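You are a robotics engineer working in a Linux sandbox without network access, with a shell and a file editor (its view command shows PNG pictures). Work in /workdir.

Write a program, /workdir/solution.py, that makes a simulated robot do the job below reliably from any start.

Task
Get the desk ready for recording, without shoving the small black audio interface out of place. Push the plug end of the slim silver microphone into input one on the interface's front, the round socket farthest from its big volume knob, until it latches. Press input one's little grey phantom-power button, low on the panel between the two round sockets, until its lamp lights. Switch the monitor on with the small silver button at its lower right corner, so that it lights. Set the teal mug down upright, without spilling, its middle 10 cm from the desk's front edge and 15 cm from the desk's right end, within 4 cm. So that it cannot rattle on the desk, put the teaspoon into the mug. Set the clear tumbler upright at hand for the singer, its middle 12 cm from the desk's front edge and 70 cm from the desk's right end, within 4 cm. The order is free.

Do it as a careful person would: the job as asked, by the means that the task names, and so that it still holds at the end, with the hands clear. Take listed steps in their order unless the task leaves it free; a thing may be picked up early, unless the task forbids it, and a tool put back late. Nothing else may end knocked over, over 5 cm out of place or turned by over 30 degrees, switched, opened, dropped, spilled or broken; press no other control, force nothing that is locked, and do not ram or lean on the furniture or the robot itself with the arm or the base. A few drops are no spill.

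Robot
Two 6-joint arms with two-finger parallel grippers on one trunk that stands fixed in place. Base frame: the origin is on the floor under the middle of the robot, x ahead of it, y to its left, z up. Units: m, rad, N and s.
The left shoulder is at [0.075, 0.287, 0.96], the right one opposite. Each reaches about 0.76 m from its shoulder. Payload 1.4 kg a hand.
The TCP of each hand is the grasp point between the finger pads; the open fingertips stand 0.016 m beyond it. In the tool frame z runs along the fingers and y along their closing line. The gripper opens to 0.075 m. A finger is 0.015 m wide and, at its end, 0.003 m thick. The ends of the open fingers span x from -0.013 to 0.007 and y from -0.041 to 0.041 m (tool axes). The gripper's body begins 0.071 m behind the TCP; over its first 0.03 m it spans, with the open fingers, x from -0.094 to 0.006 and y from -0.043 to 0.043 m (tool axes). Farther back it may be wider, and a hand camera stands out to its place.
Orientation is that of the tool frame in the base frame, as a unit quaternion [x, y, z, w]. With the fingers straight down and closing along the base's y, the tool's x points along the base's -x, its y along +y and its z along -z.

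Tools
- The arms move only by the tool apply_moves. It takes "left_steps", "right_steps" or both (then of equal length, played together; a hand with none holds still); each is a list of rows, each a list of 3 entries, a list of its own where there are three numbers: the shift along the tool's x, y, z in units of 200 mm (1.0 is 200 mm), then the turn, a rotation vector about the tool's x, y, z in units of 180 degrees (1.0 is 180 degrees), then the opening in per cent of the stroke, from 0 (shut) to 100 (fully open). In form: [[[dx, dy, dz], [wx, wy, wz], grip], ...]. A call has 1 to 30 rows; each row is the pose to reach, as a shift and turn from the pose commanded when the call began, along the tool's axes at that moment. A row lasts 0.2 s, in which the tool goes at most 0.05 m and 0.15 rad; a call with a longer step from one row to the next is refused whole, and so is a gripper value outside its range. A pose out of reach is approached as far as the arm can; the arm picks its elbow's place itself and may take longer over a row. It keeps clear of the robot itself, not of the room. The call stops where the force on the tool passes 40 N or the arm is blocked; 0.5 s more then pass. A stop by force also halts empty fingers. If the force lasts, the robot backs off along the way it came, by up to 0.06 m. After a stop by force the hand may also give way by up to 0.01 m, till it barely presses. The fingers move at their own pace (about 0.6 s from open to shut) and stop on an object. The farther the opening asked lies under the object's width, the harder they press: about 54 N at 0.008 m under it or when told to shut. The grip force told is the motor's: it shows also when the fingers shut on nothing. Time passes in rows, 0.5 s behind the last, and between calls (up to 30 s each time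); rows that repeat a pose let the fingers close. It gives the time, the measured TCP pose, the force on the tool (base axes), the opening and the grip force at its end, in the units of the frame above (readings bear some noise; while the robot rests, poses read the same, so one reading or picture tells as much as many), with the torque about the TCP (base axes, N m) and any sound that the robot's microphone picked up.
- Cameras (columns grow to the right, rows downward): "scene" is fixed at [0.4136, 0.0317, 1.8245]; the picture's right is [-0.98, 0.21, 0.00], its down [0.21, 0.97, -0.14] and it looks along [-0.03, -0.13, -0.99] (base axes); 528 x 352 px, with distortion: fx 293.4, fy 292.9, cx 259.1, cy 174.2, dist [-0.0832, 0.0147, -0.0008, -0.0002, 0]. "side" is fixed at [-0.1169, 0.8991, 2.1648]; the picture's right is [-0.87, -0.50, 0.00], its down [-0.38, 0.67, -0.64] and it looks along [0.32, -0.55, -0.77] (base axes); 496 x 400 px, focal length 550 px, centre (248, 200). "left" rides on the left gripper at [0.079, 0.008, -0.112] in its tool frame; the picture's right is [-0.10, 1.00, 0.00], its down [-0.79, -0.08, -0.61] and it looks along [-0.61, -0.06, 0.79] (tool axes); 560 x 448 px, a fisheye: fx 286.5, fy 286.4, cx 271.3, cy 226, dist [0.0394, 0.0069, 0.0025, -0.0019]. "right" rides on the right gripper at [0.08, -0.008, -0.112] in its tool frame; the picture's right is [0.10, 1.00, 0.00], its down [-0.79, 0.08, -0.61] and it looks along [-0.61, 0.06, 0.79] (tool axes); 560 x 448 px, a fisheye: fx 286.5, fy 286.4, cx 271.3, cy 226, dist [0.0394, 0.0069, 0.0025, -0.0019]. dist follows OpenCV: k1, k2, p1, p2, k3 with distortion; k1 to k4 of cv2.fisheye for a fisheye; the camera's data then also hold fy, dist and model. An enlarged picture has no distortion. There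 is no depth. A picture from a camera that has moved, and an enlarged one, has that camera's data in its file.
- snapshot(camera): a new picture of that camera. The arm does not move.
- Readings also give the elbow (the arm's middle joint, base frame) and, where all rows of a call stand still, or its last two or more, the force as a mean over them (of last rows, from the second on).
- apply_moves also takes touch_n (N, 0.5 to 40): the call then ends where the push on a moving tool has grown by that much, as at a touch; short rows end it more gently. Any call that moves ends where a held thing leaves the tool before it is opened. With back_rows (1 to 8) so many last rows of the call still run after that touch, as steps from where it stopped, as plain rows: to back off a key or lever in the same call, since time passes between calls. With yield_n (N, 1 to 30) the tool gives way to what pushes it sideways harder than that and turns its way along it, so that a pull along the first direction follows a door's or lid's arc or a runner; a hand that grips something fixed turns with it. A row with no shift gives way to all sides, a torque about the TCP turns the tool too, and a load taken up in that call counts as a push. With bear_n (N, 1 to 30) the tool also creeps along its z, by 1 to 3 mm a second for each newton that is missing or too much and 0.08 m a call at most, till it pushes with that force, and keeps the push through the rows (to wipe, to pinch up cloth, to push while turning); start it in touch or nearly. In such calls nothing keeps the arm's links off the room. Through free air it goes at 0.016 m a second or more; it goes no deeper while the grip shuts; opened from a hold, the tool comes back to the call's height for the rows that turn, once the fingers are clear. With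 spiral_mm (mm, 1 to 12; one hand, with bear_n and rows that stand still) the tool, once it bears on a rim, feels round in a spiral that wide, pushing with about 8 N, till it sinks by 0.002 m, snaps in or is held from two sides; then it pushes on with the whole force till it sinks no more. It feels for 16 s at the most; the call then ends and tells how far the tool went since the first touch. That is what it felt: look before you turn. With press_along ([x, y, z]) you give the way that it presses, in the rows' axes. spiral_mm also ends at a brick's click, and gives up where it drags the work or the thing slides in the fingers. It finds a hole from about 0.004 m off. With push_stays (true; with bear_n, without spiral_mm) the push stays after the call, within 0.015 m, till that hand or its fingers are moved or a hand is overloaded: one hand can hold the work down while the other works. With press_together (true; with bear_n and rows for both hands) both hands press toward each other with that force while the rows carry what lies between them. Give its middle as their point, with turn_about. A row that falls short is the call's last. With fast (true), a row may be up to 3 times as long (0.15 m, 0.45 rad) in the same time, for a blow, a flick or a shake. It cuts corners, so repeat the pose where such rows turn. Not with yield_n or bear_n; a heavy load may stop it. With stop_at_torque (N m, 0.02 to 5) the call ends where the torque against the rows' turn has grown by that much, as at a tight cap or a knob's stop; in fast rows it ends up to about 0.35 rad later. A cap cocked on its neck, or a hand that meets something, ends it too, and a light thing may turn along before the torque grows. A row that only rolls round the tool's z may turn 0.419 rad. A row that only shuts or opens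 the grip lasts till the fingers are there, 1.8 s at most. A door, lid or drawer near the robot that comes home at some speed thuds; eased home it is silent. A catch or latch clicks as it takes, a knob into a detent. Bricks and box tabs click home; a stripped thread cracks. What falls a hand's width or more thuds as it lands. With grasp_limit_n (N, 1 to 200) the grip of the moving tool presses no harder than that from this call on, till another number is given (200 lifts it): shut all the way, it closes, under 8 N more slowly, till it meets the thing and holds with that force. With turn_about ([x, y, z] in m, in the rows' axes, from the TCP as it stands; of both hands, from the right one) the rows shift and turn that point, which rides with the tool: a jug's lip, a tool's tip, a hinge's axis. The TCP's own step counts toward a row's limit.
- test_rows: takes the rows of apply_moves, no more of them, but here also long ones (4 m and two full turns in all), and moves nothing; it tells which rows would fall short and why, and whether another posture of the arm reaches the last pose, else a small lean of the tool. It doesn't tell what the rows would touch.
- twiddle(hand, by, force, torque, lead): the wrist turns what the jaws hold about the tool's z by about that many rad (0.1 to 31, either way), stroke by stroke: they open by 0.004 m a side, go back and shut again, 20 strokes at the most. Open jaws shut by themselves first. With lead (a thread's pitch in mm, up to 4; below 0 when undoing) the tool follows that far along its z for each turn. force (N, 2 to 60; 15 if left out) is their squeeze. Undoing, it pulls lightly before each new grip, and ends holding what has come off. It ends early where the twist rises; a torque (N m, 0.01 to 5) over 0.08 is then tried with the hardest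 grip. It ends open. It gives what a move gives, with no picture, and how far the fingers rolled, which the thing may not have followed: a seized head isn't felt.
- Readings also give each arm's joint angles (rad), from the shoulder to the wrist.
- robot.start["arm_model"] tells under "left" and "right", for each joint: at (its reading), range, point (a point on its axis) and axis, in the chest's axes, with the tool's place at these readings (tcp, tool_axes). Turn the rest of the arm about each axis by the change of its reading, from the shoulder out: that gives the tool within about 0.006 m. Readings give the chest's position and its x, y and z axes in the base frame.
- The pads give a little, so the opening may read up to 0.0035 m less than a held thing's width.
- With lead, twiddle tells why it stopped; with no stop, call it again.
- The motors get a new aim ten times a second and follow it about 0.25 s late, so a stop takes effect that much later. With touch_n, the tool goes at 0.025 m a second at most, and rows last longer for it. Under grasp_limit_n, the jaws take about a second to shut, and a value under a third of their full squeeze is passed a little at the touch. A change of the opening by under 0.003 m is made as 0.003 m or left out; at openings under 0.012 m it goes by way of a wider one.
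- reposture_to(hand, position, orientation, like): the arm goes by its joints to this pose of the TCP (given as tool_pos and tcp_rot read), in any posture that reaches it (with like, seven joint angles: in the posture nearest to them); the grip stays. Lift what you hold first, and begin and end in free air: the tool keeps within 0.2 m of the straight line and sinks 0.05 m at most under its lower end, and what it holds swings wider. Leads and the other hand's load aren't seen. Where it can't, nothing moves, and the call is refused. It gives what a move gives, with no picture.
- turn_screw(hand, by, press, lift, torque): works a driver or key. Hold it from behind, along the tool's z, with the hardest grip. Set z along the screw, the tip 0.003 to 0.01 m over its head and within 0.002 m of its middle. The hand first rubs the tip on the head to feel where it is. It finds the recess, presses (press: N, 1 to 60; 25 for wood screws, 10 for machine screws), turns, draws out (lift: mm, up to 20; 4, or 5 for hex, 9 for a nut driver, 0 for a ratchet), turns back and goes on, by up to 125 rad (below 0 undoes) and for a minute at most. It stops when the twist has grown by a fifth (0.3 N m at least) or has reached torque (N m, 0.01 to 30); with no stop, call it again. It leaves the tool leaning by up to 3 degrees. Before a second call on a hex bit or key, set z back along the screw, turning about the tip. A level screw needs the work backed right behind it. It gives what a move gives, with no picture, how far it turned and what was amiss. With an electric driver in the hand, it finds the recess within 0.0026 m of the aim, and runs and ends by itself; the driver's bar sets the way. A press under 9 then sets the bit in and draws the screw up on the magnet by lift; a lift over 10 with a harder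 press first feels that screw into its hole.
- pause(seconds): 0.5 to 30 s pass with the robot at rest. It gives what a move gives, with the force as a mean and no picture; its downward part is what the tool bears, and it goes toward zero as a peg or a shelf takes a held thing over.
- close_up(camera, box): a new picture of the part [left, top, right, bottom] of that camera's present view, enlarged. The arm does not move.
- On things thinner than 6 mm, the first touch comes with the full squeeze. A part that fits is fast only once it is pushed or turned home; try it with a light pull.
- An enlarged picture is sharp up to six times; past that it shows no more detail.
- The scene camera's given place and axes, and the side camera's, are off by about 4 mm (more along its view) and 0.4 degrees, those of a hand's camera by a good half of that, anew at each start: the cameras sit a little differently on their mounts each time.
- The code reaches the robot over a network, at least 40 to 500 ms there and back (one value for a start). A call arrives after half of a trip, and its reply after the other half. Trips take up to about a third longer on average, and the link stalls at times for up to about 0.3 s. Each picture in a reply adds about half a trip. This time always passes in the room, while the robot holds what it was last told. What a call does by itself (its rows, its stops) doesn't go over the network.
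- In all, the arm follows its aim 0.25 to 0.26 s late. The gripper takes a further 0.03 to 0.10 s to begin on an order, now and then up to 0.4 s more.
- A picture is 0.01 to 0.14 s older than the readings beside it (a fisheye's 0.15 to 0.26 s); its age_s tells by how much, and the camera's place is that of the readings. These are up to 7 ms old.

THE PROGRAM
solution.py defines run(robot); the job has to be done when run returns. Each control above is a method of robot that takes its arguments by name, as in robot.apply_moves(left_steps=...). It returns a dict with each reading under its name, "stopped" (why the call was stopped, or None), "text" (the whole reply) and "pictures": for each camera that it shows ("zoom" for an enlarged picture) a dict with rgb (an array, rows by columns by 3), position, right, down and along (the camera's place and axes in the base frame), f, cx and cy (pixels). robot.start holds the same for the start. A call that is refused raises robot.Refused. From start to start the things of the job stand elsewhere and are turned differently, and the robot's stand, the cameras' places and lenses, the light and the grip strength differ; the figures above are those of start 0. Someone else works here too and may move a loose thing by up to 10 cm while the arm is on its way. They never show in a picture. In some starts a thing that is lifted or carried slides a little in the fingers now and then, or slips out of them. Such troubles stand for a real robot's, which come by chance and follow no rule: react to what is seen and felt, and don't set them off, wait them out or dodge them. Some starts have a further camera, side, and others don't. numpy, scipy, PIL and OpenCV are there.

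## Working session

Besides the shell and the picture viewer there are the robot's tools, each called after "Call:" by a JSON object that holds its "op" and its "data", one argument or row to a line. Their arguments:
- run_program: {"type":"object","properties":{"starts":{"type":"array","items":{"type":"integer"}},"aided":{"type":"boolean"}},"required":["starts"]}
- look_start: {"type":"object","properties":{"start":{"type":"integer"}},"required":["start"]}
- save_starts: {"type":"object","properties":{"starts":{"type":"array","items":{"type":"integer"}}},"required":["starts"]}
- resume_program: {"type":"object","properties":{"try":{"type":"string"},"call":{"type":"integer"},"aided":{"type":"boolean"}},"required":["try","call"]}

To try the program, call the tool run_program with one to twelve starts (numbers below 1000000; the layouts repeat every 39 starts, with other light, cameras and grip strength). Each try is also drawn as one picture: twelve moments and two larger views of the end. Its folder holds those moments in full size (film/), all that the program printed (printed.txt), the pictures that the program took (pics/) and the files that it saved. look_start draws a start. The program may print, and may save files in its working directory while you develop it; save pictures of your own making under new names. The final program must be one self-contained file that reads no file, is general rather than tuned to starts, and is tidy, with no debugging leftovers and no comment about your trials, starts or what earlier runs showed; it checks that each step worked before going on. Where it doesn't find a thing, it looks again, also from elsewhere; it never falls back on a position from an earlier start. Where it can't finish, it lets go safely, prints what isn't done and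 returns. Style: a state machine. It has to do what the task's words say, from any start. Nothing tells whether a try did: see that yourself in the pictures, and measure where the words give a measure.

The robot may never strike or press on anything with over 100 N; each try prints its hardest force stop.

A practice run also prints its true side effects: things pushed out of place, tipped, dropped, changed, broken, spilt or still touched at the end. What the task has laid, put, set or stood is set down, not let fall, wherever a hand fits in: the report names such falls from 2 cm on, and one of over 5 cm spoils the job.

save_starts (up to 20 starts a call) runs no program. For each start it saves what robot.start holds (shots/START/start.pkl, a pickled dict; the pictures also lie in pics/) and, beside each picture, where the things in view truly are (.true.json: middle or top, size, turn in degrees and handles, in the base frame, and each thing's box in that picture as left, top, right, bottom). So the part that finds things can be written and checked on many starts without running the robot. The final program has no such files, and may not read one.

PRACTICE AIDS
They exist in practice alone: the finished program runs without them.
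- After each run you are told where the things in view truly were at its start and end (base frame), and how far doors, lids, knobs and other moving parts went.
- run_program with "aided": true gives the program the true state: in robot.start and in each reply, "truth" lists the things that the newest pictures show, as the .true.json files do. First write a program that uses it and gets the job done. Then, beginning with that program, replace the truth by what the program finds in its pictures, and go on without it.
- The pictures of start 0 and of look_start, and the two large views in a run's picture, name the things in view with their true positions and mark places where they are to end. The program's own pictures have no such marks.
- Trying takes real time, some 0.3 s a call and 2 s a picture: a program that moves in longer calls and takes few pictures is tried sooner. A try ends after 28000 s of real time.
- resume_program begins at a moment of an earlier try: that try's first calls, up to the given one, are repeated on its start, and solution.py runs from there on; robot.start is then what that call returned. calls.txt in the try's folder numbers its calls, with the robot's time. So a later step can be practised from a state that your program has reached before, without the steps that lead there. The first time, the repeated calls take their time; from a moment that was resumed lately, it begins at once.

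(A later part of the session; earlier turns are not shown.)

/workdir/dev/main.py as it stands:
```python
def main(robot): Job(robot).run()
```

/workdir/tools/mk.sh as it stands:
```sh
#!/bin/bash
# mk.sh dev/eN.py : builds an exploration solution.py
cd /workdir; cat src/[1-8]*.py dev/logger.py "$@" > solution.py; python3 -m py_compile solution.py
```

```bash
cd /workdir && cat src/60_buttons.py src/65_plugging.py; cat dev/p2.py dev/p1.py dev/env.py; cat tools/pics.py
```

```text
# ---------------------------------------------------------------- buttons

PHANTOM_OPENING = 0.055


class Fingering:
    """How a hand meets a face's button: its turn, and the point of it that touches, in tool axes."""

    def __init__(self, face, R, tip):
        self.face, self.R, self.tip = face, R, np.asarray(tip, float)

    def at(self, pose, gap):
        """The tool's pose with that point so far before the button of a face at a pose."""
        return Pose(pose(self.face.button + gap * EZ) - self.R @ self.tip, self.R)


def look_at_face(rig, arm, face, pose, reach=25, spread=0.15, play=0.05):
    picture = rig.close_up(arm.side, pose(np.array(face.middle) / 1000), face.extent + reach / 2000)
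    return face.find(picture, pose, reach, spread, play), picture


def press(rig, arm, fingering, pose, forces):
    """Close in on a button by sight, lean on it till it clicks and draw straight back."""
    face = fingering.face
    for gap in (0.02, 0.01):
        arm.step_to(fingering.at(pose, gap))
        pose = look_at_face(rig, arm, face, pose, 10, 0.07)[0]
        note("gap", (pose.inverse()(arm.pose(fingering.tip)) - face.button) * 1e3)
    out, rig.heard = pose.R[:, 2], ""
    arm.poise()
    try:
        arm.run_up(fingering.at(pose, 0.002), 0.01 * out)
        for force in forces:
            arm.lean(-force * out, arm.pose(fingering.tip), fingering.at(pose, -0.001), speed=0.01)
            note("press", force, (pose.inverse()(arm.pose(fingering.tip)) - face.button) * 1e3, rig.heard.strip())
            if "click" in rig.heard:
                break
    finally:
        arm.lean(np.zeros(3), arm.pose.p, arm.pose.shifted(0.008 * out), speed=0.05)
        arm.glide(arm.aim.shifted(0.025 * out), speed=0.05, rest=1)


def phantom_fingering(desk, arm):
    """The open hand lies on its side and presses with its lower finger, which passes under the gain knob."""
    panel = desk.panel()
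    for swing in (-14, -20, -26, -8):
        R = tool_turn(bearing(-panel.R[:, 2]) + swing * DEGREE, 65 * DEGREE, -90 * DEGREE)
        fingering = Fingering(PANEL, R, [0.0015, PHANTOM_OPENING / 2 + 0.0015, TIP[2]])
        poses = [fingering.at(panel, gap) for gap in (0.0, 0.045)]
        if arm.reaches(*poses) and all(
                desk.clearance(pose(hand_shape(PHANTOM_OPENING)), (INTERFACE,)) > 0.008 for pose in poses):
            return fingering
    return None


def press_phantom(rig, desk):
    """Press input one's phantom-power button. The clicks that it gives are left in rig.heard."""
    arm, panel = rig.left, desk.panel()
    fingering = phantom_fingering(desk, arm)
    if fingering is None:
        raise Setback("the hand cannot get at the phantom-power button")
    arm.opening = PHANTOM_OPENING
    arm.travel(fingering.at(panel, 0.045).shifted(0.02 * EZ))
    panel = look_at_face(rig, arm, PANEL, panel, 35, 0.2, 0.15)[0]
    press(rig, arm, fingering, panel, (0, 0.7, 1.4, 2, 2.6, 3.2, 4))
    note("pic", look_at_face(rig, arm, PANEL, panel, 10, 0.07)[1], tr("box"))


def find_bezel(rig, desk, arm):
    """Look along the back of the desk for the monitor's lower right corner."""
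    for along, height in ((0.6, 0.15), (0.6, 0.25), (0.8, 0.15), (0.4, 0.15)):
        wall = desk.corner @ Pose([0.45, along, height], np.c_[-EY, EZ, -EX])
        lookout = desk.corner @ Pose([0.24, along, height + 0.04], tool_turn(0, 55 * DEGREE))
        if arm.reaches(lookout):
            arm.travel(lookout)
            with suppress(Setback):
                picture = rig.close_up(arm.side, wall([[-0.15, -0.08, 0], [0.15, 0.08, 0]]))
                return BEZEL.find(picture, wall, 130, 0.3, 0.15)
    raise Setback(f"{BEZEL.name} is not in sight")


def monitor_fingering(arm, bezel):
    for pitch in range(65, 95, 3):
        fingering = Fingering(BEZEL, tool_turn(bearing(-bezel.R[:, 2]), pitch * DEGREE), TIP - [0.003, 0, 0])
        if arm.reaches(fingering.at(bezel, -0.006), fingering.at(bezel, 0.06)):
            return fingering
    raise Setback(f"{BEZEL.name} is out of reach")


def switch_monitor_on(rig, desk):
    """Press the monitor's button unless its lamp is lit. Gives whether the lamp is lit then."""
    arm = rig.left
    arm.opening = STROKE
    bezel = find_bezel(rig, desk, arm)
    note("bezel", (bezel.p - desk.corner.p) * 1e3, np.degrees(turn_of(bezel.R @ np.c_[-EY, EZ, -EX].T)))
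    fingering = monitor_fingering(arm, bezel)
    arm.opening = 0.0
    arm.follow([fingering.at(bezel, 0.06)], speed=0.12, rest=2)
    bezel, picture = look_at_face(rig, arm, BEZEL, bezel, play=0.1)
    note("bezel", (bezel.p - desk.corner.p) * 1e3, np.degrees(turn_of(bezel.R @ np.c_[-EY, EZ, -EX].T)))
    if not BEZEL.lit(picture, bezel):
        press(rig, arm, fingering, bezel, (0, 1, 2, 3, 4))
        bezel, picture = look_at_face(rig, arm, BEZEL, bezel)
    arm.glide(arm.aim.shifted(0.08 * bezel.R[:, 2]))
    return BEZEL.lit(picture, bezel)


# ---------------------------------------------------------------- the microphone and the interface

MIC_OPENING = 0.045
PLUG_GRIP = Pose([0.022, 0, 0.008], tool_turn(0, 35 * DEGREE))     # the tool's pose in the lying microphone's axes
SEATED = -0.0122                                                   # gap of the plug's end once it is home
AIMS = np.array([(-0.8, -0.2), (-1.6, -0.2), (-0.8, -1), (-2.4, -0.2), (-0.8, 0.6), (0.3, -0.2)]) / 1000     # up, left


def steady_interface(rig, desk):
    """Press on the lid behind input one with the right hand, so that the interface cannot slide."""
    arm, spot = rig.right, desk.panel()([0.03, 0.0215, -0.048])
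    poses = (Pose(spot - R @ TIP, R) for R in (tool_turn(62 * DEGREE, pitch * DEGREE) for pitch in range(30, 65, 5)))
    pose = next((pose for pose in poses if arm.reaches(pose.shifted([0.01, 0.01, 0.04]))), None)
    if pose is None:
        raise Setback("the interface is out of reach")
    arm.opening = 0.0
    arm.travel(pose.shifted(0.045 * EZ))
    arm.glide(pose.shifted(0.03 * EZ), speed=0.03, rest=2)
    arm.touch_down(0.056, 0.004)
    note("touch", (arm.pose(TIP) - spot) * 1e3)
    for force in (3, 8, 13):
        arm.lean(-force * EZ, arm.pose(TIP))
    note("hold", (arm.pose(TIP) - spot) * 1e3)
    if arm.pose(TIP)[2] < spot[2] - 0.022:
        raise Setback("the fingers are not on the interface's lid")


def can_grip_microphone(desk, arm, mic, tool):
    hand = mic @ tool
    return (desk.hand_room(hand, MIC_OPENING, (MIC,)) > 0.008
            and arm.reaches(*(hand.shifted(rise * EZ) for rise in (0, 0.03, 0.065))))


def ready_to_plug(desk, arm, mic):
    """Whether the arm can take the microphone from this pose straight to the socket."""
    before = plug_pose(desk.panel(), 0.03)
    way = [mic.shifted(0.015 * EZ).toward(Pose(before.p, turn(EZ * bearing(before.R[:, 0]))), share)
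           for share in np.linspace(0, 1, 10)]
    return (abs(wrap(bearing(mic.R[:, 0]) - bearing(before.R[:, 0]))) < 0.8
            and can_grip_microphone(desk, arm, mic, PLUG_GRIP) and arm.reaches(*(pose @ PLUG_GRIP for pose in way))
            and all(desk.room(MIC, pose) > 0.006 and desk.hand_room(pose @ PLUG_GRIP, 0.02, (MIC,)) > 0.006 for pose in way))


def plan_shifting(rig, desk):
    """An arm, a grip and a way that lay the microphone where it is ready to be plugged in; or None."""
    mic = desk.place(MIC)
    spots = [desk.corner @ Pose([x, y, MIC.level], np.eye(3))
             for x in np.arange(0.085, 0.15, 0.01) for y in np.arange(0.56, 0.72, 0.02)]
    spots = [spot for spot in sorted(spots, key=lambda spot: flat_distance(spot.p, mic.p))
             if desk.room(MIC, spot) > 0.015 and ready_to_plug(desk, rig.left, spot.shifted(-0.01 * EX))]
    for arm, pitch, along, yaw in product((rig.left, rig.right), (10, 0, 20, 32), (0.02, 0.035, 0.0), (0.0, np.pi)):
        tool = Pose([along, 0, 0.008], tool_turn(yaw, pitch * DEGREE))
        if can_grip_microphone(desk, arm, mic.shifted(-0.006 * EX), tool):
            for spot in spots:
                way = can_grip_microphone(desk, arm, spot, tool) and low_way(desk, arm, MIC, tool.inverse(), mic, spot)
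                if way:
                    return arm, tool, spot, way
    return None


def pick_microphone(rig, desk, arm, tool):
    """Grip it and lift it a little. Gives the hand's pose at the grip, and the microphone's in the tool's axes."""
    seen = known = desk.places[MIC]
    arm.opening = MIC_OPENING
    arm.travel((known @ tool).shifted(0.065 * EZ))
    for reach, rise in ((0.035, 0.025), (0.012, 0.0)):
        seen = look_at(rig, arm.side, MIC, seen, reach)
        note("mic", (seen.p - known.p) * 1e3, np.degrees(turn_of(seen.R)))
        if abs(wrap(bearing(seen.R[:, 0]) - bearing(known.R[:, 0]))) > 0.25:
            raise Setback("the microphone has been turned")
        arm.step_to((Pose(seen.p, turn(EZ * bearing(seen.R[:, 0]))) @ tool).shifted(rise * EZ))
    hand = arm.pose
    arm.grip(0.0, grasp_limit_n=200)
    arm.glide(arm.aim.shifted(0.022 * EZ), speed=0.05, rest=1)
    return hand, hand.inverse() @ seen


def shift_microphone(rig, desk, plan):
    arm, tool, spot, way = plan
    hand, grip = pick_microphone(rig, desk, arm, tool)
    try:
        look_in_hand(rig, arm, MIC, grip)
        arm.follow(way, speed=0.08, rest=1)
        hand, desk.places[MIC] = spot @ tool, spot
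    finally:
        if arm.holds:
            lay_down(arm, hand, MIC_OPENING)


def plug_pose(panel, gap, aside=(0.0, 0.0)):
    """The microphone's pose with its plug's end so far before socket one, and its slot toward the latch."""
    return panel @ Pose([-aside[1], aside[0], gap], np.c_[EY, -EX, EZ]) @ MIC.END.inverse()


class Plugging:
    """Guides the held microphone into socket one; both are seen in the same pictures."""

    def __init__(self, rig, arm, panel, grip):
        self.rig, self.arm, self.panel, self.grip = rig, arm, panel, grip

    @property
    def plug(self):
        return self.arm.pose @ self.grip @ MIC.END

    @property
    def out(self):
        return self.panel.R[:, 2]

    def hand(self, gap, aside=(0.0, 0.0)):
        return plug_pose(self.panel, gap, aside) @ self.grip.inverse()

    def measure(self, reach=15, spread=0.07, play=0.03):
        """Look anew. Gives the gap between the plug's end and the panel."""
        points = np.vstack([self.panel([[0.095, 0, 0], [-0.02, 0.02, 0]]), self.plug([0, 0, 0.11])])
        picture = self.rig.close_up(self.arm.side, points, reach / 1200)
        self.panel = PANEL.find(picture, self.panel, reach, spread, play)
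        pose, share = MIC.held(picture, self.arm.pose @ self.grip)
        if share < MIC.least_held_share:
            raise Setback("the microphone has slipped in the hand")
        self.grip = self.arm.pose.inverse() @ pose
        note("plug", self.panel.inverse()(self.plug.p) * 1e3, np.degrees(turn_of(plug_pose(self.panel, 0).R.T @ pose.R)).round(0), share, tr("box"))
        return self.panel.inverse()(self.plug.p)[2]

    def approach(self):
        self.arm.follow([self.hand(0.032).shifted(0.004 * EZ)], speed=0.08, rest=2)
        self.measure(30, 0.15, 0.15)
        for gap in (0.018, 0.008):
            self.arm.step_to(self.hand(gap))
            self.measure()
        self.arm.poise()

    def enter(self):
        """Try aims around the socket's middle until the plug sinks in under a light push."""
        for aside in AIMS:
            self.arm.run_up(self.hand(-0.003, aside), 0.01 * self.out)
            self.arm.lean(-3 * self.out, self.plug.p)
            if self.measure() < -0.0045:
                return
            self.arm.relax()
        raise Setback("the plug does not find the socket")

    def push(self, force):
        """Push along the socket's axis, turning the microphone into line about its plug's end."""
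        lined_up = Pose(self.plug.p, (plug_pose(self.panel, 0) @ MIC.END).R) @ (self.grip @ MIC.END).inverse()
        self.arm.lean(-force * self.out, self.plug.p, lined_up)

    def latch(self):
        """Push harder and harder till it snaps home, then try it with a light pull."""
        self.rig.heard = ""
        for force in (4, 5, 6, 7, 8, 10, 12):
            self.push(force)
            note("push", force)
            if "snap" in self.rig.heard or force > 5 and self.measure() < SEATED:
                break
        self.push(-3)
        home = self.measure() < SEATED
        self.arm.relax()
        if not home:
            raise Setback("the plug has not latched")

    def back_out(self):
        if self.arm.pressing:
            self.arm.relax()
        gap = self.panel.inverse()(self.plug.p)[2]
        self.arm.glide(self.arm.aim.shifted(max(0.03 - gap, 0) * self.out), speed=0.03, rest=1)


def plug_microphone(rig, desk):
    arm = rig.left
    hand, grip = pick_microphone(rig, desk, arm, PLUG_GRIP)
    plugging = Plugging(rig, arm, desk.panel(), grip)
    try:
        plugging.grip = look_in_hand(rig, arm, MIC, grip)
        plugging.approach()
        plugging.enter()
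        plugging.latch()
    except Setback:
        if arm.holds:
            plugging.back_out()
            arm.follow([hand.shifted(0.02 * EZ)], speed=0.08, rest=1)
            lay_down(arm, hand, MIC_OPENING)
        raise
    desk.places[MIC] = plug_pose(desk.panel(), SEATED)
    arm.grip(0.04)
    arm.glide(arm.aim.shifted(0.035 * EZ + 0.005 * plugging.out), speed=0.05, rest=1)
    note("pic", rig.close_up(arm.side, plugging.panel([0.03, 0, 0.02]), 0.07), tr("mic"), tr("box"))
exec(open('dev/p1.py').read().split("if __name__")[0])
for s in range(39):
    rig,desk=setup(s); t=time.time(); L=rig.left; o=[]
    p=plan_dipping(rig,desk)
    if not p:
        q=plan_turning(rig,desk); o.append('turn' if q else 'NOTURN'); desk.places[SPOON]=q[2]; p=plan_dipping(rig,desk)
    o.append('dip' if p else 'NODIP'); desk.places[SPOON]=dipped(desk.places[MUG],p[2])
    m=plan_move(rig,desk,MUG,desk.goal(MUG)); o.append(m and (m[0].side[0],tilt(m[1])[0],round((m[3][0].p-(desk.places[MUG]@m[1]).p)[2]*1e3))); desk.places[MUG]=m[2]; del desk.places[SPOON]
    if not ready_to_plug(desk,L,desk.places[MIC]):
        q=plan_shifting(rig,desk); o.append(q and ('shift',tilt(q[1])[0],((q[2].p-desk.places[MIC].p)[:2]*1e3).round())); 
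        if q: desk.places[MIC]=q[2]
    o.append('ph' if phantom_fingering(desk,L) else 'NOPH'); desk.places[MIC]=plug_pose(desk.panel(),SEATED)
    m=plan_move(rig,desk,TUMBLER,desk.goal(TUMBLER)); o.append(m and (m[0].side[0],tilt(m[1])[0],round((m[3][0].p-(desk.places[TUMBLER]@m[1]).p)[2]*1e3)))
    print(s,*o,round(time.time()-t,1),end=' | ')
exec(open('dev/env.py').read())
def setup(s):
    st=pickle.load(open(f'shots/{s}/start.pkl','rb'))
    class Rb: start=st
    rig=Rig(Rb); T=layout(s); desk=Desk(); X,Y,_=T['desk front']['top']; desk.corner=level_pose(X-0.13,Y-0.67,0)
    for th in (MUG,TUMBLER,SPOON,MIC,INTERFACE): desk.places[th]=upright(true_pose(T,th),th)
    return rig,desk
def tilt(tool): return (round(np.degrees(np.arcsin(-tool.R[2,0]))),round(np.degrees(np.arcsin(tool.R[2,1]))))
if __name__=='__main__':
  for s in range(39):
    rig,desk=setup(s); t=time.time(); g=dipping_grip(desk,rig.right,desk.places[SPOON])
    if g: o=f"dip {tilt(g)}"
    else:
        p=plan_turning(rig,desk); o="NONE" if p is None else f"turn {p[0].side[0]} {tilt(p[1])} d{flat_distance(p[2].p,desk.places[SPOON].p):.2f} a{np.degrees(p[2].gap(desk.places[SPOON])[1]):.0f} low{low_way(desk,p[0],SPOON,p[1].inverse(),desk.places[SPOON],p[2]) is not None:d}"
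    G=handle_grip(-0.038,np.pi,-15,0).inverse(); sw=lambda r: r and round(np.degrees(r[0]-rig.right.outward(desk.places[MUG].p)))
    m=desk.places[MUG]; d0=sw(plan_dipping(desk,rig.right,G)); sp=desk.places.pop(SPOON)
    pm=plan_vessel(desk,rig.right,MUG,desk.goal(MUG)); desk.places[MUG]=Pose(desk.goal(MUG),m.R); d1=sw(plan_dipping(desk,rig.right,G)); fr=desk.room(SPOON,sp); del desk.places[MIC]
    pt=plan_vessel(desk,rig.left,TUMBLER,desk.goal(TUMBLER))
    print(s,o,'| mug',pm and (tilt(pm[0]),pm[1]),d0,d1,round(fr*1e3),'| tum',pt and (tilt(pt[0]),pt[1]),round(time.time()-t,1))
import pickle,glob,json,sys,time
def note(*a): pass
for _f in sorted(glob.glob("/workdir/src/[1-8]*.py")): exec(compile(open(_f).read(),_f,"exec"))
np.set_printoptions(precision=4, suppress=True, linewidth=200); D=np.radians
def log(run): return pickle.load(open(f'/workdir/runs/{run}/log.pkl','rb'))
def pic(r): return Picture(list(r['pictures'].values())[0])
def tagged(run,tag): return [pic(r) for n,k,r in log(run) if r.get('tag')==tag]
def truth(r): return {t['name']:t for t in r.get('truth',[])}
def flat(p,pose,a0,a1,b0,b1,s):
    A,B=np.meshgrid(np.arange(a0,a1,1/s),np.arange(b1,b0,-1/s))
    im=p.sample(p.pixel(pose(np.stack([A,B,0*A],-1)/1e3))).copy()
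    return im
def ticks(im,a0,a1,b0,b1,s,step=10):
    im=im.copy()
    for A in range(int(np.ceil(a0/step)*step),int(a1),step): x=int((A-a0)*s); cv2.putText(im,str(A),(x+1,10),0,0.35,(255,255,0)); cv2.line(im,(x,0),(x,14),(255,255,0))
    for B in range(int(np.ceil(b0/step)*step),int(b1),step): y=int((b1-B)*s); cv2.putText(im,str(B),(0,y),0,0.35,(255,255,0)); cv2.line(im,(0,y),(14,y),(255,255,0))
    return im
def show(rows,name='a'):
    rows=[np.hstack([cv2.copyMakeBorder(i,0,max(j.shape[0] for j in r)-i.shape[0],0,0,0) for i in r]) if isinstance(r,list) else r for r in rows]
    W=max(r.shape[1] for r in rows); cv2.imwrite(f'/workdir/view/{name}.png',np.vstack([cv2.copyMakeBorder(r,0,0,0,W-r.shape[1],0) for r in rows])[:,:,::-1])
def grid(ims,cols,name='a'): show([ims[i:i+cols] for i in range(0,len(ims),cols)],name)
def true_panel(T):
    g=T['audio interface']; a=heading(np.radians(g['yaw'])); R=turn(a*np.radians(g['tilt']-90))@np.c_[a,EZ,np.cross(a,EZ)]
    return Pose(np.array(g['centre'])-R@[0.0895,0.0005,-0.0645],R)
def true_bezel(T):
    o=np.array(T['desk front']['top'])-[0.385,0.25,0.728]
    return Pose(o+[0.722,0.135,0.868],turn(-EZ*0.195)@np.c_[-EY,EZ,-EX])
def overlay(p,pose,edges_of,im=None,k=1):
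    im=(p.rgb.copy() if k==1 else cv2.resize(p.rgb,None,fx=k,fy=k,interpolation=cv2.INTER_CUBIC)) if im is None else im
    for line,_,_ in edges_of(pose.inverse()(p.pose.p)):
        for q in p.pixel(pose(line)):
            if np.all(np.abs(q)<5000): cv2.circle(im,tuple(np.round(((q+0.5)*k-0.5)).astype(int)),1,(0,255,0),-1)
    return im
def tool_of(r,side): return Pose(r[side+'_tool_pos'],Rotation.from_quat(r[side+'_tcp_rot']).as_matrix())
def withtool(run,side):
    last=None
    for i,(n,k,r) in enumerate(log(run)):
        if 'left_tool_pos' in r: last=r
        if n in('snapshot','close_up') and k['camera']==side: yield i,r.get('tag'),pic(r),tool_of(last,side),last[side+'_gripper_width']
def true_mic(T):
    return Pose(np.array(T['condenser microphone']['centre'])+[0.08,0,0],np.c_[EZ,EY,-EX])
def layout(s):
    T={}
    for f in sorted(glob.glob(f'/workdir/shots/{s%39}/pics/*.true.json')):
        for t in json.load(open(f))['things']: T.setdefault(t['name'],t)
    return T
S=[3,5,6,10,14,17,24,26,27,30,33,36]
def ortho(ps,z,g):
    P=Pose([0.42,0,z],np.c_[-EY,EX,EZ]); out=None
    for p in ps:
        f,seen=flattened(p,P,560,290,g)
        out=f*seen[...,None] if out is None else np.where(seen[...,None],f,out)
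    return out
def true_pose(T,th):
    if th is MUG:
        t=T['mug']; h=heading(D(t['yaw'])); return Pose(np.r_[(np.array(t['centre'])-0.019*h)[:2],0.823],turn(EZ*D(t['yaw'])))
    if th is TUMBLER: return Pose(np.r_[T['tumbler']['centre'][:2],0.82],np.eye(3))
    if th is SPOON: return Pose(T['teaspoon']['centre'],turn(EZ*D(T['teaspoon']['yaw'])))
    if th is MIC: return Pose(T['condenser microphone']['centre'],np.eye(3))
    t=T['audio interface']; return Pose(t['centre'],turn(EZ*D(t['yaw']+90)))
def P_(run,i):
    n,k,r=log(run)[i]; return Picture(list(r['pictures'].values())[0])
import sys,pickle,cv2,numpy as np,glob
# pics.py cols size run:sel,sel,.. run:...   sel = call number or calling function name
cols,size=int(sys.argv[1]),int(sys.argv[2]); ims=[]
for arg in sys.argv[3:]:
  pat,sel=arg.split(':'); sel=sel.split(',')
  for d in sorted(glob.glob(f'/workdir/runs/{pat}*' if '_' not in pat else f'/workdir/runs/{pat}')):
    run=d.split('/')[-1]; got=[]
    for i,(n,k,r) in enumerate(pickle.load(open(d+'/log.pkl','rb'))):
        if r.get('pictures') and n!='start' and (str(i) in sel or any(f in sel for f in r.get('by',[])[:5])):
            im=list(r['pictures'].values())[0]['rgb'][:,:,::-1]; s=size/max(im.shape[:2]); im=cv2.resize(im,None,fx=s,fy=s,interpolation=cv2.INTER_AREA if s<1 else cv2.INTER_CUBIC)
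            cv2.putText(im,f"{run.replace('start','')} #{i}",(3,12),0,0.4,(0,255,255),1); got.append(im)
    ims+=got[-1:] if 'last' in sel else got[:1] if 'first' in sel else got
H=max(i.shape[0] for i in ims);W=max(i.shape[1] for i in ims)
while len(ims)%cols: ims.append(np.zeros((H,W,3),np.uint8))
ims=[cv2.copyMakeBorder(i,0,H-i.shape[0],0,W-i.shape[1],0) for i in ims]
cv2.imwrite('/workdir/view/a.png',np.vstack([np.hstack(ims[i:i+cols]) for i in range(0,len(ims),cols)])); print(len(ims))
```

```bash
cd /workdir && tools/mk.sh dev/main.py && wc -l solution.py && ls runs | tail -3
```

```text
2057 solution.py
029_start2
030_start0
031_start9
```

Call:
{"op": "run_program", "data": {
  "starts": [1,9],
  "aided": true
}}

```text
start 1: the program ran to its end; ended at 740 s after 425 calls; force stops 0; side effects: phones plug was pushed out of place; picture: runs/032_start1/film.png
truly, at the start (base frame, m): audio interface middle [0.559, -0.111, 0.761], turned -79.0 degrees; mug middle [0.496, -0.325, 0.775], turned 83.0 degrees; desk front top [0.385, 0.2, 0.728], turned -90.0 degrees; teaspoon middle [0.347, -0.085, 0.735], turned -48.0 degrees; tumbler middle [0.448, 0.308, 0.774], turned -109.0 degrees; condenser microphone middle [0.332, 0.15, 0.738], turned -90.0 degrees; monitor mix knob middle [0.491, -0.119, 0.779], turned to 135.0 degrees (shut 0.0, open 270.0); input two gain knob middle [0.487, -0.101, 0.78], turned to 0.0 degrees (shut 0.0, open 270.0); main volume knob middle [0.502, -0.189, 0.776], turned to 45.0 degrees (shut 0.0, open 270.0); headphone volume knob middle [0.51, -0.217, 0.783], turned to 0.0 degrees (shut 0.0, open 270.0); input one gain knob middle [0.478, -0.058, 0.779], turned to 0.0 degrees (shut 0.0, open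 270.0); headphone plug middle [0.515, -0.217, 0.755], turned -79.0 degrees; memory card middle [0.546, 0.132, 0.729], turned -78.0 degrees; enter key middle [0.584, 0.19, 0.736], slid to -0.0 (shut 0.0, open 0.002); keypad point key middle [0.584, 0.208, 0.736], slid to -0.0 (shut 0.0, open 0.002); keypad zero key middle [0.583, 0.234, 0.736], slid to -0.0 (shut 0.0, open 0.002)
truly, at the end (base frame, m): audio interface middle [0.552, -0.111, 0.752], turned -81.0 degrees; mug middle [0.347, -0.307, 0.775], turned 84.0 degrees; desk front top [0.385, 0.2, 0.728], turned -90.0 degrees; teaspoon middle [0.363, -0.33, 0.797], turned 172.0 degrees; tumbler middle [0.376, 0.231, 0.774], turned -112.0 degrees; wireless mouse middle [0.39, 0.62, 0.752], turned -90.0 degrees
truly, parts that move: monitor mix knob turns from 0 (shut) to 270 (open) degrees: 135 at the start, 135 to 135 on the way, 135 at the end; input two gain knob turns from 0 (shut) to 270 (open) degrees: 0 at the start, 0 to 0 on the way, 0 at the end; main volume knob turns from 0 (shut) to 270 (open) degrees: 45 at the start, 45 to 45 on the way, 45 at the end; headphone volume knob turns from 0 (shut) to 270 (open) degrees: 0 at the start, 0 to 0 on the way, 0 at the end; input one gain knob turns from 0 (shut) to 270 (open) degrees: 0 at the start, 0 to 0 on the way, 0 at the end; enter key slides from 0 (shut) to 2 (open) mm: -0 at the start, -0 to -0 on the way, -0 at the end; keypad point key slides from 0 (shut) to 2 (open) mm: -0 at the start, -0 to -0 on the way, -0 at the end; keypad zero key slides from 0 (shut) to 2 (open) mm: -0 at the start, -0 to -0 on the way, -0 at the end
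switch_phantom_on: the left arm stopped early: out of reach
switch_phantom_on: the left arm stopped early: out of reach
switch_phantom_on: the left arm stopped early: out of reach
switch_phantom_on: the left arm stopped early: out of reach
switch_phantom_on: the left arm stopped early: out of reach
plug_in: the plug does not find the socket
Not done: phantom power is not switched on.

start 9: the program ran to its end; ended at 1160 s after 698 calls; force stops 1, the hardest at 40 N; side effects: none; picture: runs/032_start9/film.png
truly, at the start (base frame, m): audio interface middle [0.505, -0.057, 0.761], turned -84.0 degrees; mug middle [0.456, -0.236, 0.775], turned -31.0 degrees; desk front top [0.335, 0.25, 0.728], turned -90.0 degrees; teaspoon middle [0.271, -0.189, 0.735], turned -33.0 degrees; tumbler middle [0.386, 0.33, 0.774], turned -63.0 degrees; headphone volume knob middle [0.447, -0.158, 0.783], turned to 0.0 degrees (shut 0.0, open 270.0); main volume knob middle [0.442, -0.129, 0.776], turned to 45.0 degrees (shut 0.0, open 270.0); monitor mix knob middle [0.437, -0.059, 0.78], turned to 135.0 degrees (shut 0.0, open 270.0); input two gain knob middle [0.434, -0.04, 0.781], turned to 0.0 degrees (shut 0.0, open 270.0); headphone plug middle [0.452, -0.158, 0.755], turned -84.0 degrees; condenser microphone middle [0.282, 0.2, 0.738], turned -90.0 degrees; input one gain knob middle [0.43, 0.003, 0.78], turned to 0.0 degrees (shut 0.0, open 270.0); memory card middle [0.496, 0.182, 0.729], turned -78.0 degrees; right speaker power switch middle [0.67, -0.133, 1.109], turned to -11.0 degrees (shut -11.0, open 11.0); enter key middle [0.534, 0.24, 0.736], slid to -0.0 (shut 0.0, open 0.002); keypad point key middle [0.534, 0.258, 0.736],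 slid to -0.0 (shut 0.0, open 0.002)
truly, at the end (base frame, m): audio interface middle [0.506, -0.054, 0.751], turned -90.0 degrees; mug middle [0.309, -0.279, 0.775], turned -14.0 degrees; desk front top [0.335, 0.25, 0.728], turned -90.0 degrees; teaspoon middle [0.253, -0.113, 0.735], turned -72.0 degrees; tumbler middle [0.318, 0.282, 0.774], turned -59.0 degrees; wireless mouse middle [0.34, 0.67, 0.752], turned -90.0 degrees; mouse pad middle [0.34, 0.67, 0.729], turned -90.0 degrees; right mouse button middle [0.369, 0.654, 0.762], slid to -0.0 (shut 0.0, open 0.001); scroll wheel middle [0.37, 0.67, 0.76], turned to 0.0 degrees (shut 0.0, open 360.0); left mouse button middle [0.369, 0.686, 0.762], slid to -0.0 (shut 0.0, open 0.001)
truly, parts that move: headphone volume knob turns from 0 (shut) to 270 (open) degrees: 0 at the start, 0 to 0 on the way, 0 at the end; main volume knob turns from 0 (shut) to 270 (open) degrees: 45 at the start, 45 to 45 on the way, 45 at the end; monitor mix knob turns from 0 (shut) to 270 (open) degrees: 135 at the start, 135 to 135 on the way, 135 at the end; input two gain knob turns from 0 (shut) to 270 (open) degrees: 0 at the start, 0 to 0 on the way, 0 at the end; input one gain knob turns from 0 (shut) to 270 (open) degrees: 0 at the start, 0 to 0 on the way, 0 at the end; right speaker power switch turns from -11 (shut) to 11 (open) degrees: -11 at the start, -11 to -11 on the way, -11 at the end; enter key slides from 0 (shut) to 2 (open) mm: -0 at the start, -0 to -0 on the way, -0 at the end; keypad point key slides from 0 (shut) to 2 (open) mm: -0 at the start, -0 to -0 on the way, -0 at the end
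put_spoon_in_mug: the teaspoon is not in the hand
put_spoon_in_mug: the right arm stopped early: out of reach
put_spoon_in_mug: the right arm stopped early: out of reach
switch_phantom_on: the left arm stopped early: stopped in row 4 (right hand): the force on the tool passed its limit at 40 N (the readings are from after the stop); the commanded pose is now the measured one
switch_monitor_on: the monitor's button is not in sight
Not done: the teaspoon is not in the mug.
```

```bash
cd /workdir && cat > tools/n.sh <<'E'
#!/bin/bash
# n.sh RUN [grep-pattern]
grep -v '^ *[~^]' /workdir/runs/$1/notes.txt | grep -v ' find \| cal \| survey scene' | cut -c1-${W:-170}
E
chmod +x tools/n.sh; tools/n.sh 032_start1 | head -150
```

```text
#0 t0 == prepare
#14 t21 == look
#18 t21 corner scene [ 0.252 -0.466  0.728]y0 err [-3.5 3.7]
#22 t21 == choose
#22 t21 == put_spoon_in_mug
#34 t52 touch [-0.335 -0.705 0.728] [-1.8 2.3 -1.1]
#38 t56 held teaspoon 0.624 [ 2.2 -0.4 -2.5] [ 1. 1. -0.] 0.0074
#46 t70 held teaspoon 0.617 [ 1. -0.1 -4.1] [-4. -6. -0.] 0.0074
#51 t78 dip [-0.166 0.322 0.536] [ 3.6 -2.  1.5]  <spoon [0.504, -0.346, 0.802] y175.0 t71>
#53 t82 == check_spoon
#56 t86 lean 0.89653593 [354.  0. 72.]
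#56 t86 in mug 6.18 <spoon [0.512, -0.346, 0.797] y175.0 t64>
#56 t86 == look
#63 t93 == choose
#63 t93 == set_mug
#70 t106 pinch [ 0.338 0.117 -0.588] [ 3. -1.7 1.7]
#72 t108 held mug 0.777 [-1.1 1.6 0.6] [-1. -1. -0.] 0.0053
#77 t118 held mug 0.754 [ 0.014 -0.241 0.035] [-0. 0. 0.] 0.0052
#79 t123 down [-2.8 0.2 -0.4]
#81 t127 == check_spoon
#85 t130 lean 0.9753423 [348.  0. 67.]
#85 t130 in mug 6.07 <spoon [0.363, -0.33, 0.797] y172.0 t64>
#85 t130 == look
#92 t138 == choose
#92 t138 == switch_phantom_on
#104 t159 touch [ 5.  0.2 10.6]
#107 t166 hold [-4.3 2.1 0.3]
#108 t172 SETBACK the left arm stopped early: out of reach
#108 t172 == recover
#108 t172 == look
#122 t197 == choose
#122 t197 == switch_phantom_on
#134 t218 touch [ 4.3 0.7 10.1]
#137 t225 hold [-4.6 1.8 0.5]
#138 t231 SETBACK the left arm stopped early: out of reach
#138 t231 == recover
#138 t231 == look
#152 t256 == choose
#152 t256 == switch_phantom_on
#164 t278 touch [ 4.3 0.6 10.3]
#167 t284 hold [-4.6 2.3 0.6]
#168 t291 SETBACK the left arm stopped early: out of reach
#168 t291 == recover
#168 t291 == look
#182 t316 == choose
#182 t316 == switch_phantom_on
#194 t337 touch [ 4.8 1. 10.4]
#197 t344 hold [-4.3 1.7 0.4]
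#198 t350 SETBACK the left arm stopped early: out of reach
#198 t350 == recover
#198 t350 == look
#212 t375 == choose
#212 t375 == switch_phantom_on
#224 t397 touch [ 4.4 1.1 10.4]
#227 t403 hold [-4.3 2.3 0.5]
#228 t410 SETBACK the left arm stopped early: out of reach
#228 t410 == recover
#228 t410 == look
#242 t435 == choose
#242 t435 == plug_in
#254 t456 touch [ 4.  1.1 10.1]
#257 t462 hold [-4.7 2.4 0.3]
#260 t469 mic [ 1.8 -13.7  3.5] [ 7.8 -1.6 -2.1]
#262 t473 mic [ -0.4 -14.3  3.2] [ 7.8 -1.7 -2.2]
#266 t478 held microphone 0.853 [ 1.4 -1.6 -0.9] [ 3. -1. -0.] 0.0184
#268 t483 plug [-10.1  9.  21.9] [9. 1. 1.] 0.867 <box [0.554, -0.108, 0.762] y-80.0 t90>
#270 t485 plug [-0.1 -4.6 22.6] [1. 1. 0.] 0.871 <box [0.554, -0.108, 0.762] y-80.0 t90>
#272 t486 plug [2.2 1.4 7.2] [-0. -0. -0.] 0.827 <box [0.554, -0.108, 0.762] y-80.0 t90>
#276 t492 plug [ 3.4 1.1 -3.2] [-1. -0. 0.] 0.846 <box [0.554, -0.108, 0.762] y-80.0 t90>
#281 t500 plug [ 3.1 0.3 -3.3] [-0. -0. 0.] 0.84 <box [0.555, -0.108, 0.762] y-80.0 t90>
#286 t507 plug [ 3.6 0.7 -3.5] [-1. -0. -0.] 0.846 <box [0.555, -0.108, 0.762] y-80.0 t90>
#291 t514 plug [ 2.5 -0.1 -3.3] [-1. -0. 0.] 0.84 <box [0.555, -0.108, 0.762] y-80.0 t90>
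#296 t522 plug [ 0.4 0.5 -2.7] [-1. -0. 0.] 0.859 <box [0.555, -0.108, 0.762] y-80.0 t90>
#301 t529 plug [ 2.5 0.7 -3.3] [-0. -0. 0.] 0.827 <box [0.555, -0.108, 0.762] y-80.0 t90>
#313 t549 == recover
#313 t549 == look
#328 t575 == choose
#328 t575 == plug_in
#340 t597 touch [ 4.2 0.7 10.6]
#343 t603 hold [-5.3 1.6 0.5]
#346 t610 mic [ 1. -14.9  3.6] [25.2 -2.1 -3. ]
#348 t614 mic [ -0.3 -14.6  3.7] [27.2 -2.3 -2.9]
#352 t619 held microphone 0.835 [ 0.682 -1.349 -0.11 ] [ 1. -1. 0.] 0.0184
#354 t623 plug [-14.6  5.4 20.8] [7. 1. 2.] 0.867 <box [0.555, -0.109, 0.763] y-80.0 t90>
#356 t625 plug [ 2.1 -2.5 21.5] [ 0. 0. -0.] 0.851 <box [0.555, -0.109, 0.763] y-80.0 t90>
#358 t627 plug [0.6 0.7 7.6] [-1. 0. 0.] 0.838 <box [0.555, -0.109, 0.763] y-80.0 t90>
#362 t633 plug [ 2.4 0.2 -3.4] [-1. 0. -0.] 0.839 <box [0.555, -0.109, 0.763] y-80.0 t90>
#367 t640 plug [-0.1 -0. -5.9] [ 5. -0. 0.] 0.859 <box [0.555, -0.109, 0.763] y-80.0 t90>
#368 t642   ! snap  ['glide', 'aim_joints', 'lean', 'push']
#368 t642 push 4
#370 t645 plug [ 0.5 -0.3 -13.4] [-3. 0. -0.] 0.864 <box [0.553, -0.111, 0.753] y-80.0 t90>
#374 t650 pic  <mic [0.406, -0.046, 0.751] y-81.0 t90> <box [0.552, -0.111, 0.752] y-81.0 t90>
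#374 t650 == look
#388 t677 == choose
#388 t677 == set_tumbler
#395 t691 pinch [-0.07 -0.088 0.556] [ 2.5 -6.3 2.5]
#397 t692 held tumbler 0.758 [-0.099 -0.591 1.161] [-1. -3. -0.] 0.0052
#402 t701 held tumbler 0.708 [ 0.132 0.09 -0.08 ] [-0. -0. -0.] 0.005
#404 t706 down [-1.8 0.9 -0.4]
#406 t709 == look
#413 t718 == choose
#413 t718 == switch_monitor_on
#416 t725 bezel [430.4 543.9 162.8] [-1.5 20.5 18. ]
#418 t729 bezel [439.1 536.8 154.6] [ 0.6 8.7 30.3]
#418 t729 lamp [251.3 244.4 247.5] [146.2 144.9 169.1]
#419 t731 lamp [251.3 244.4 247.5] [146.2 144.9 169.1]
#419 t731 == look
#425 t739 == choose
#425 t739 == finish
#425 t739 end real 908 cpu 26.8
```

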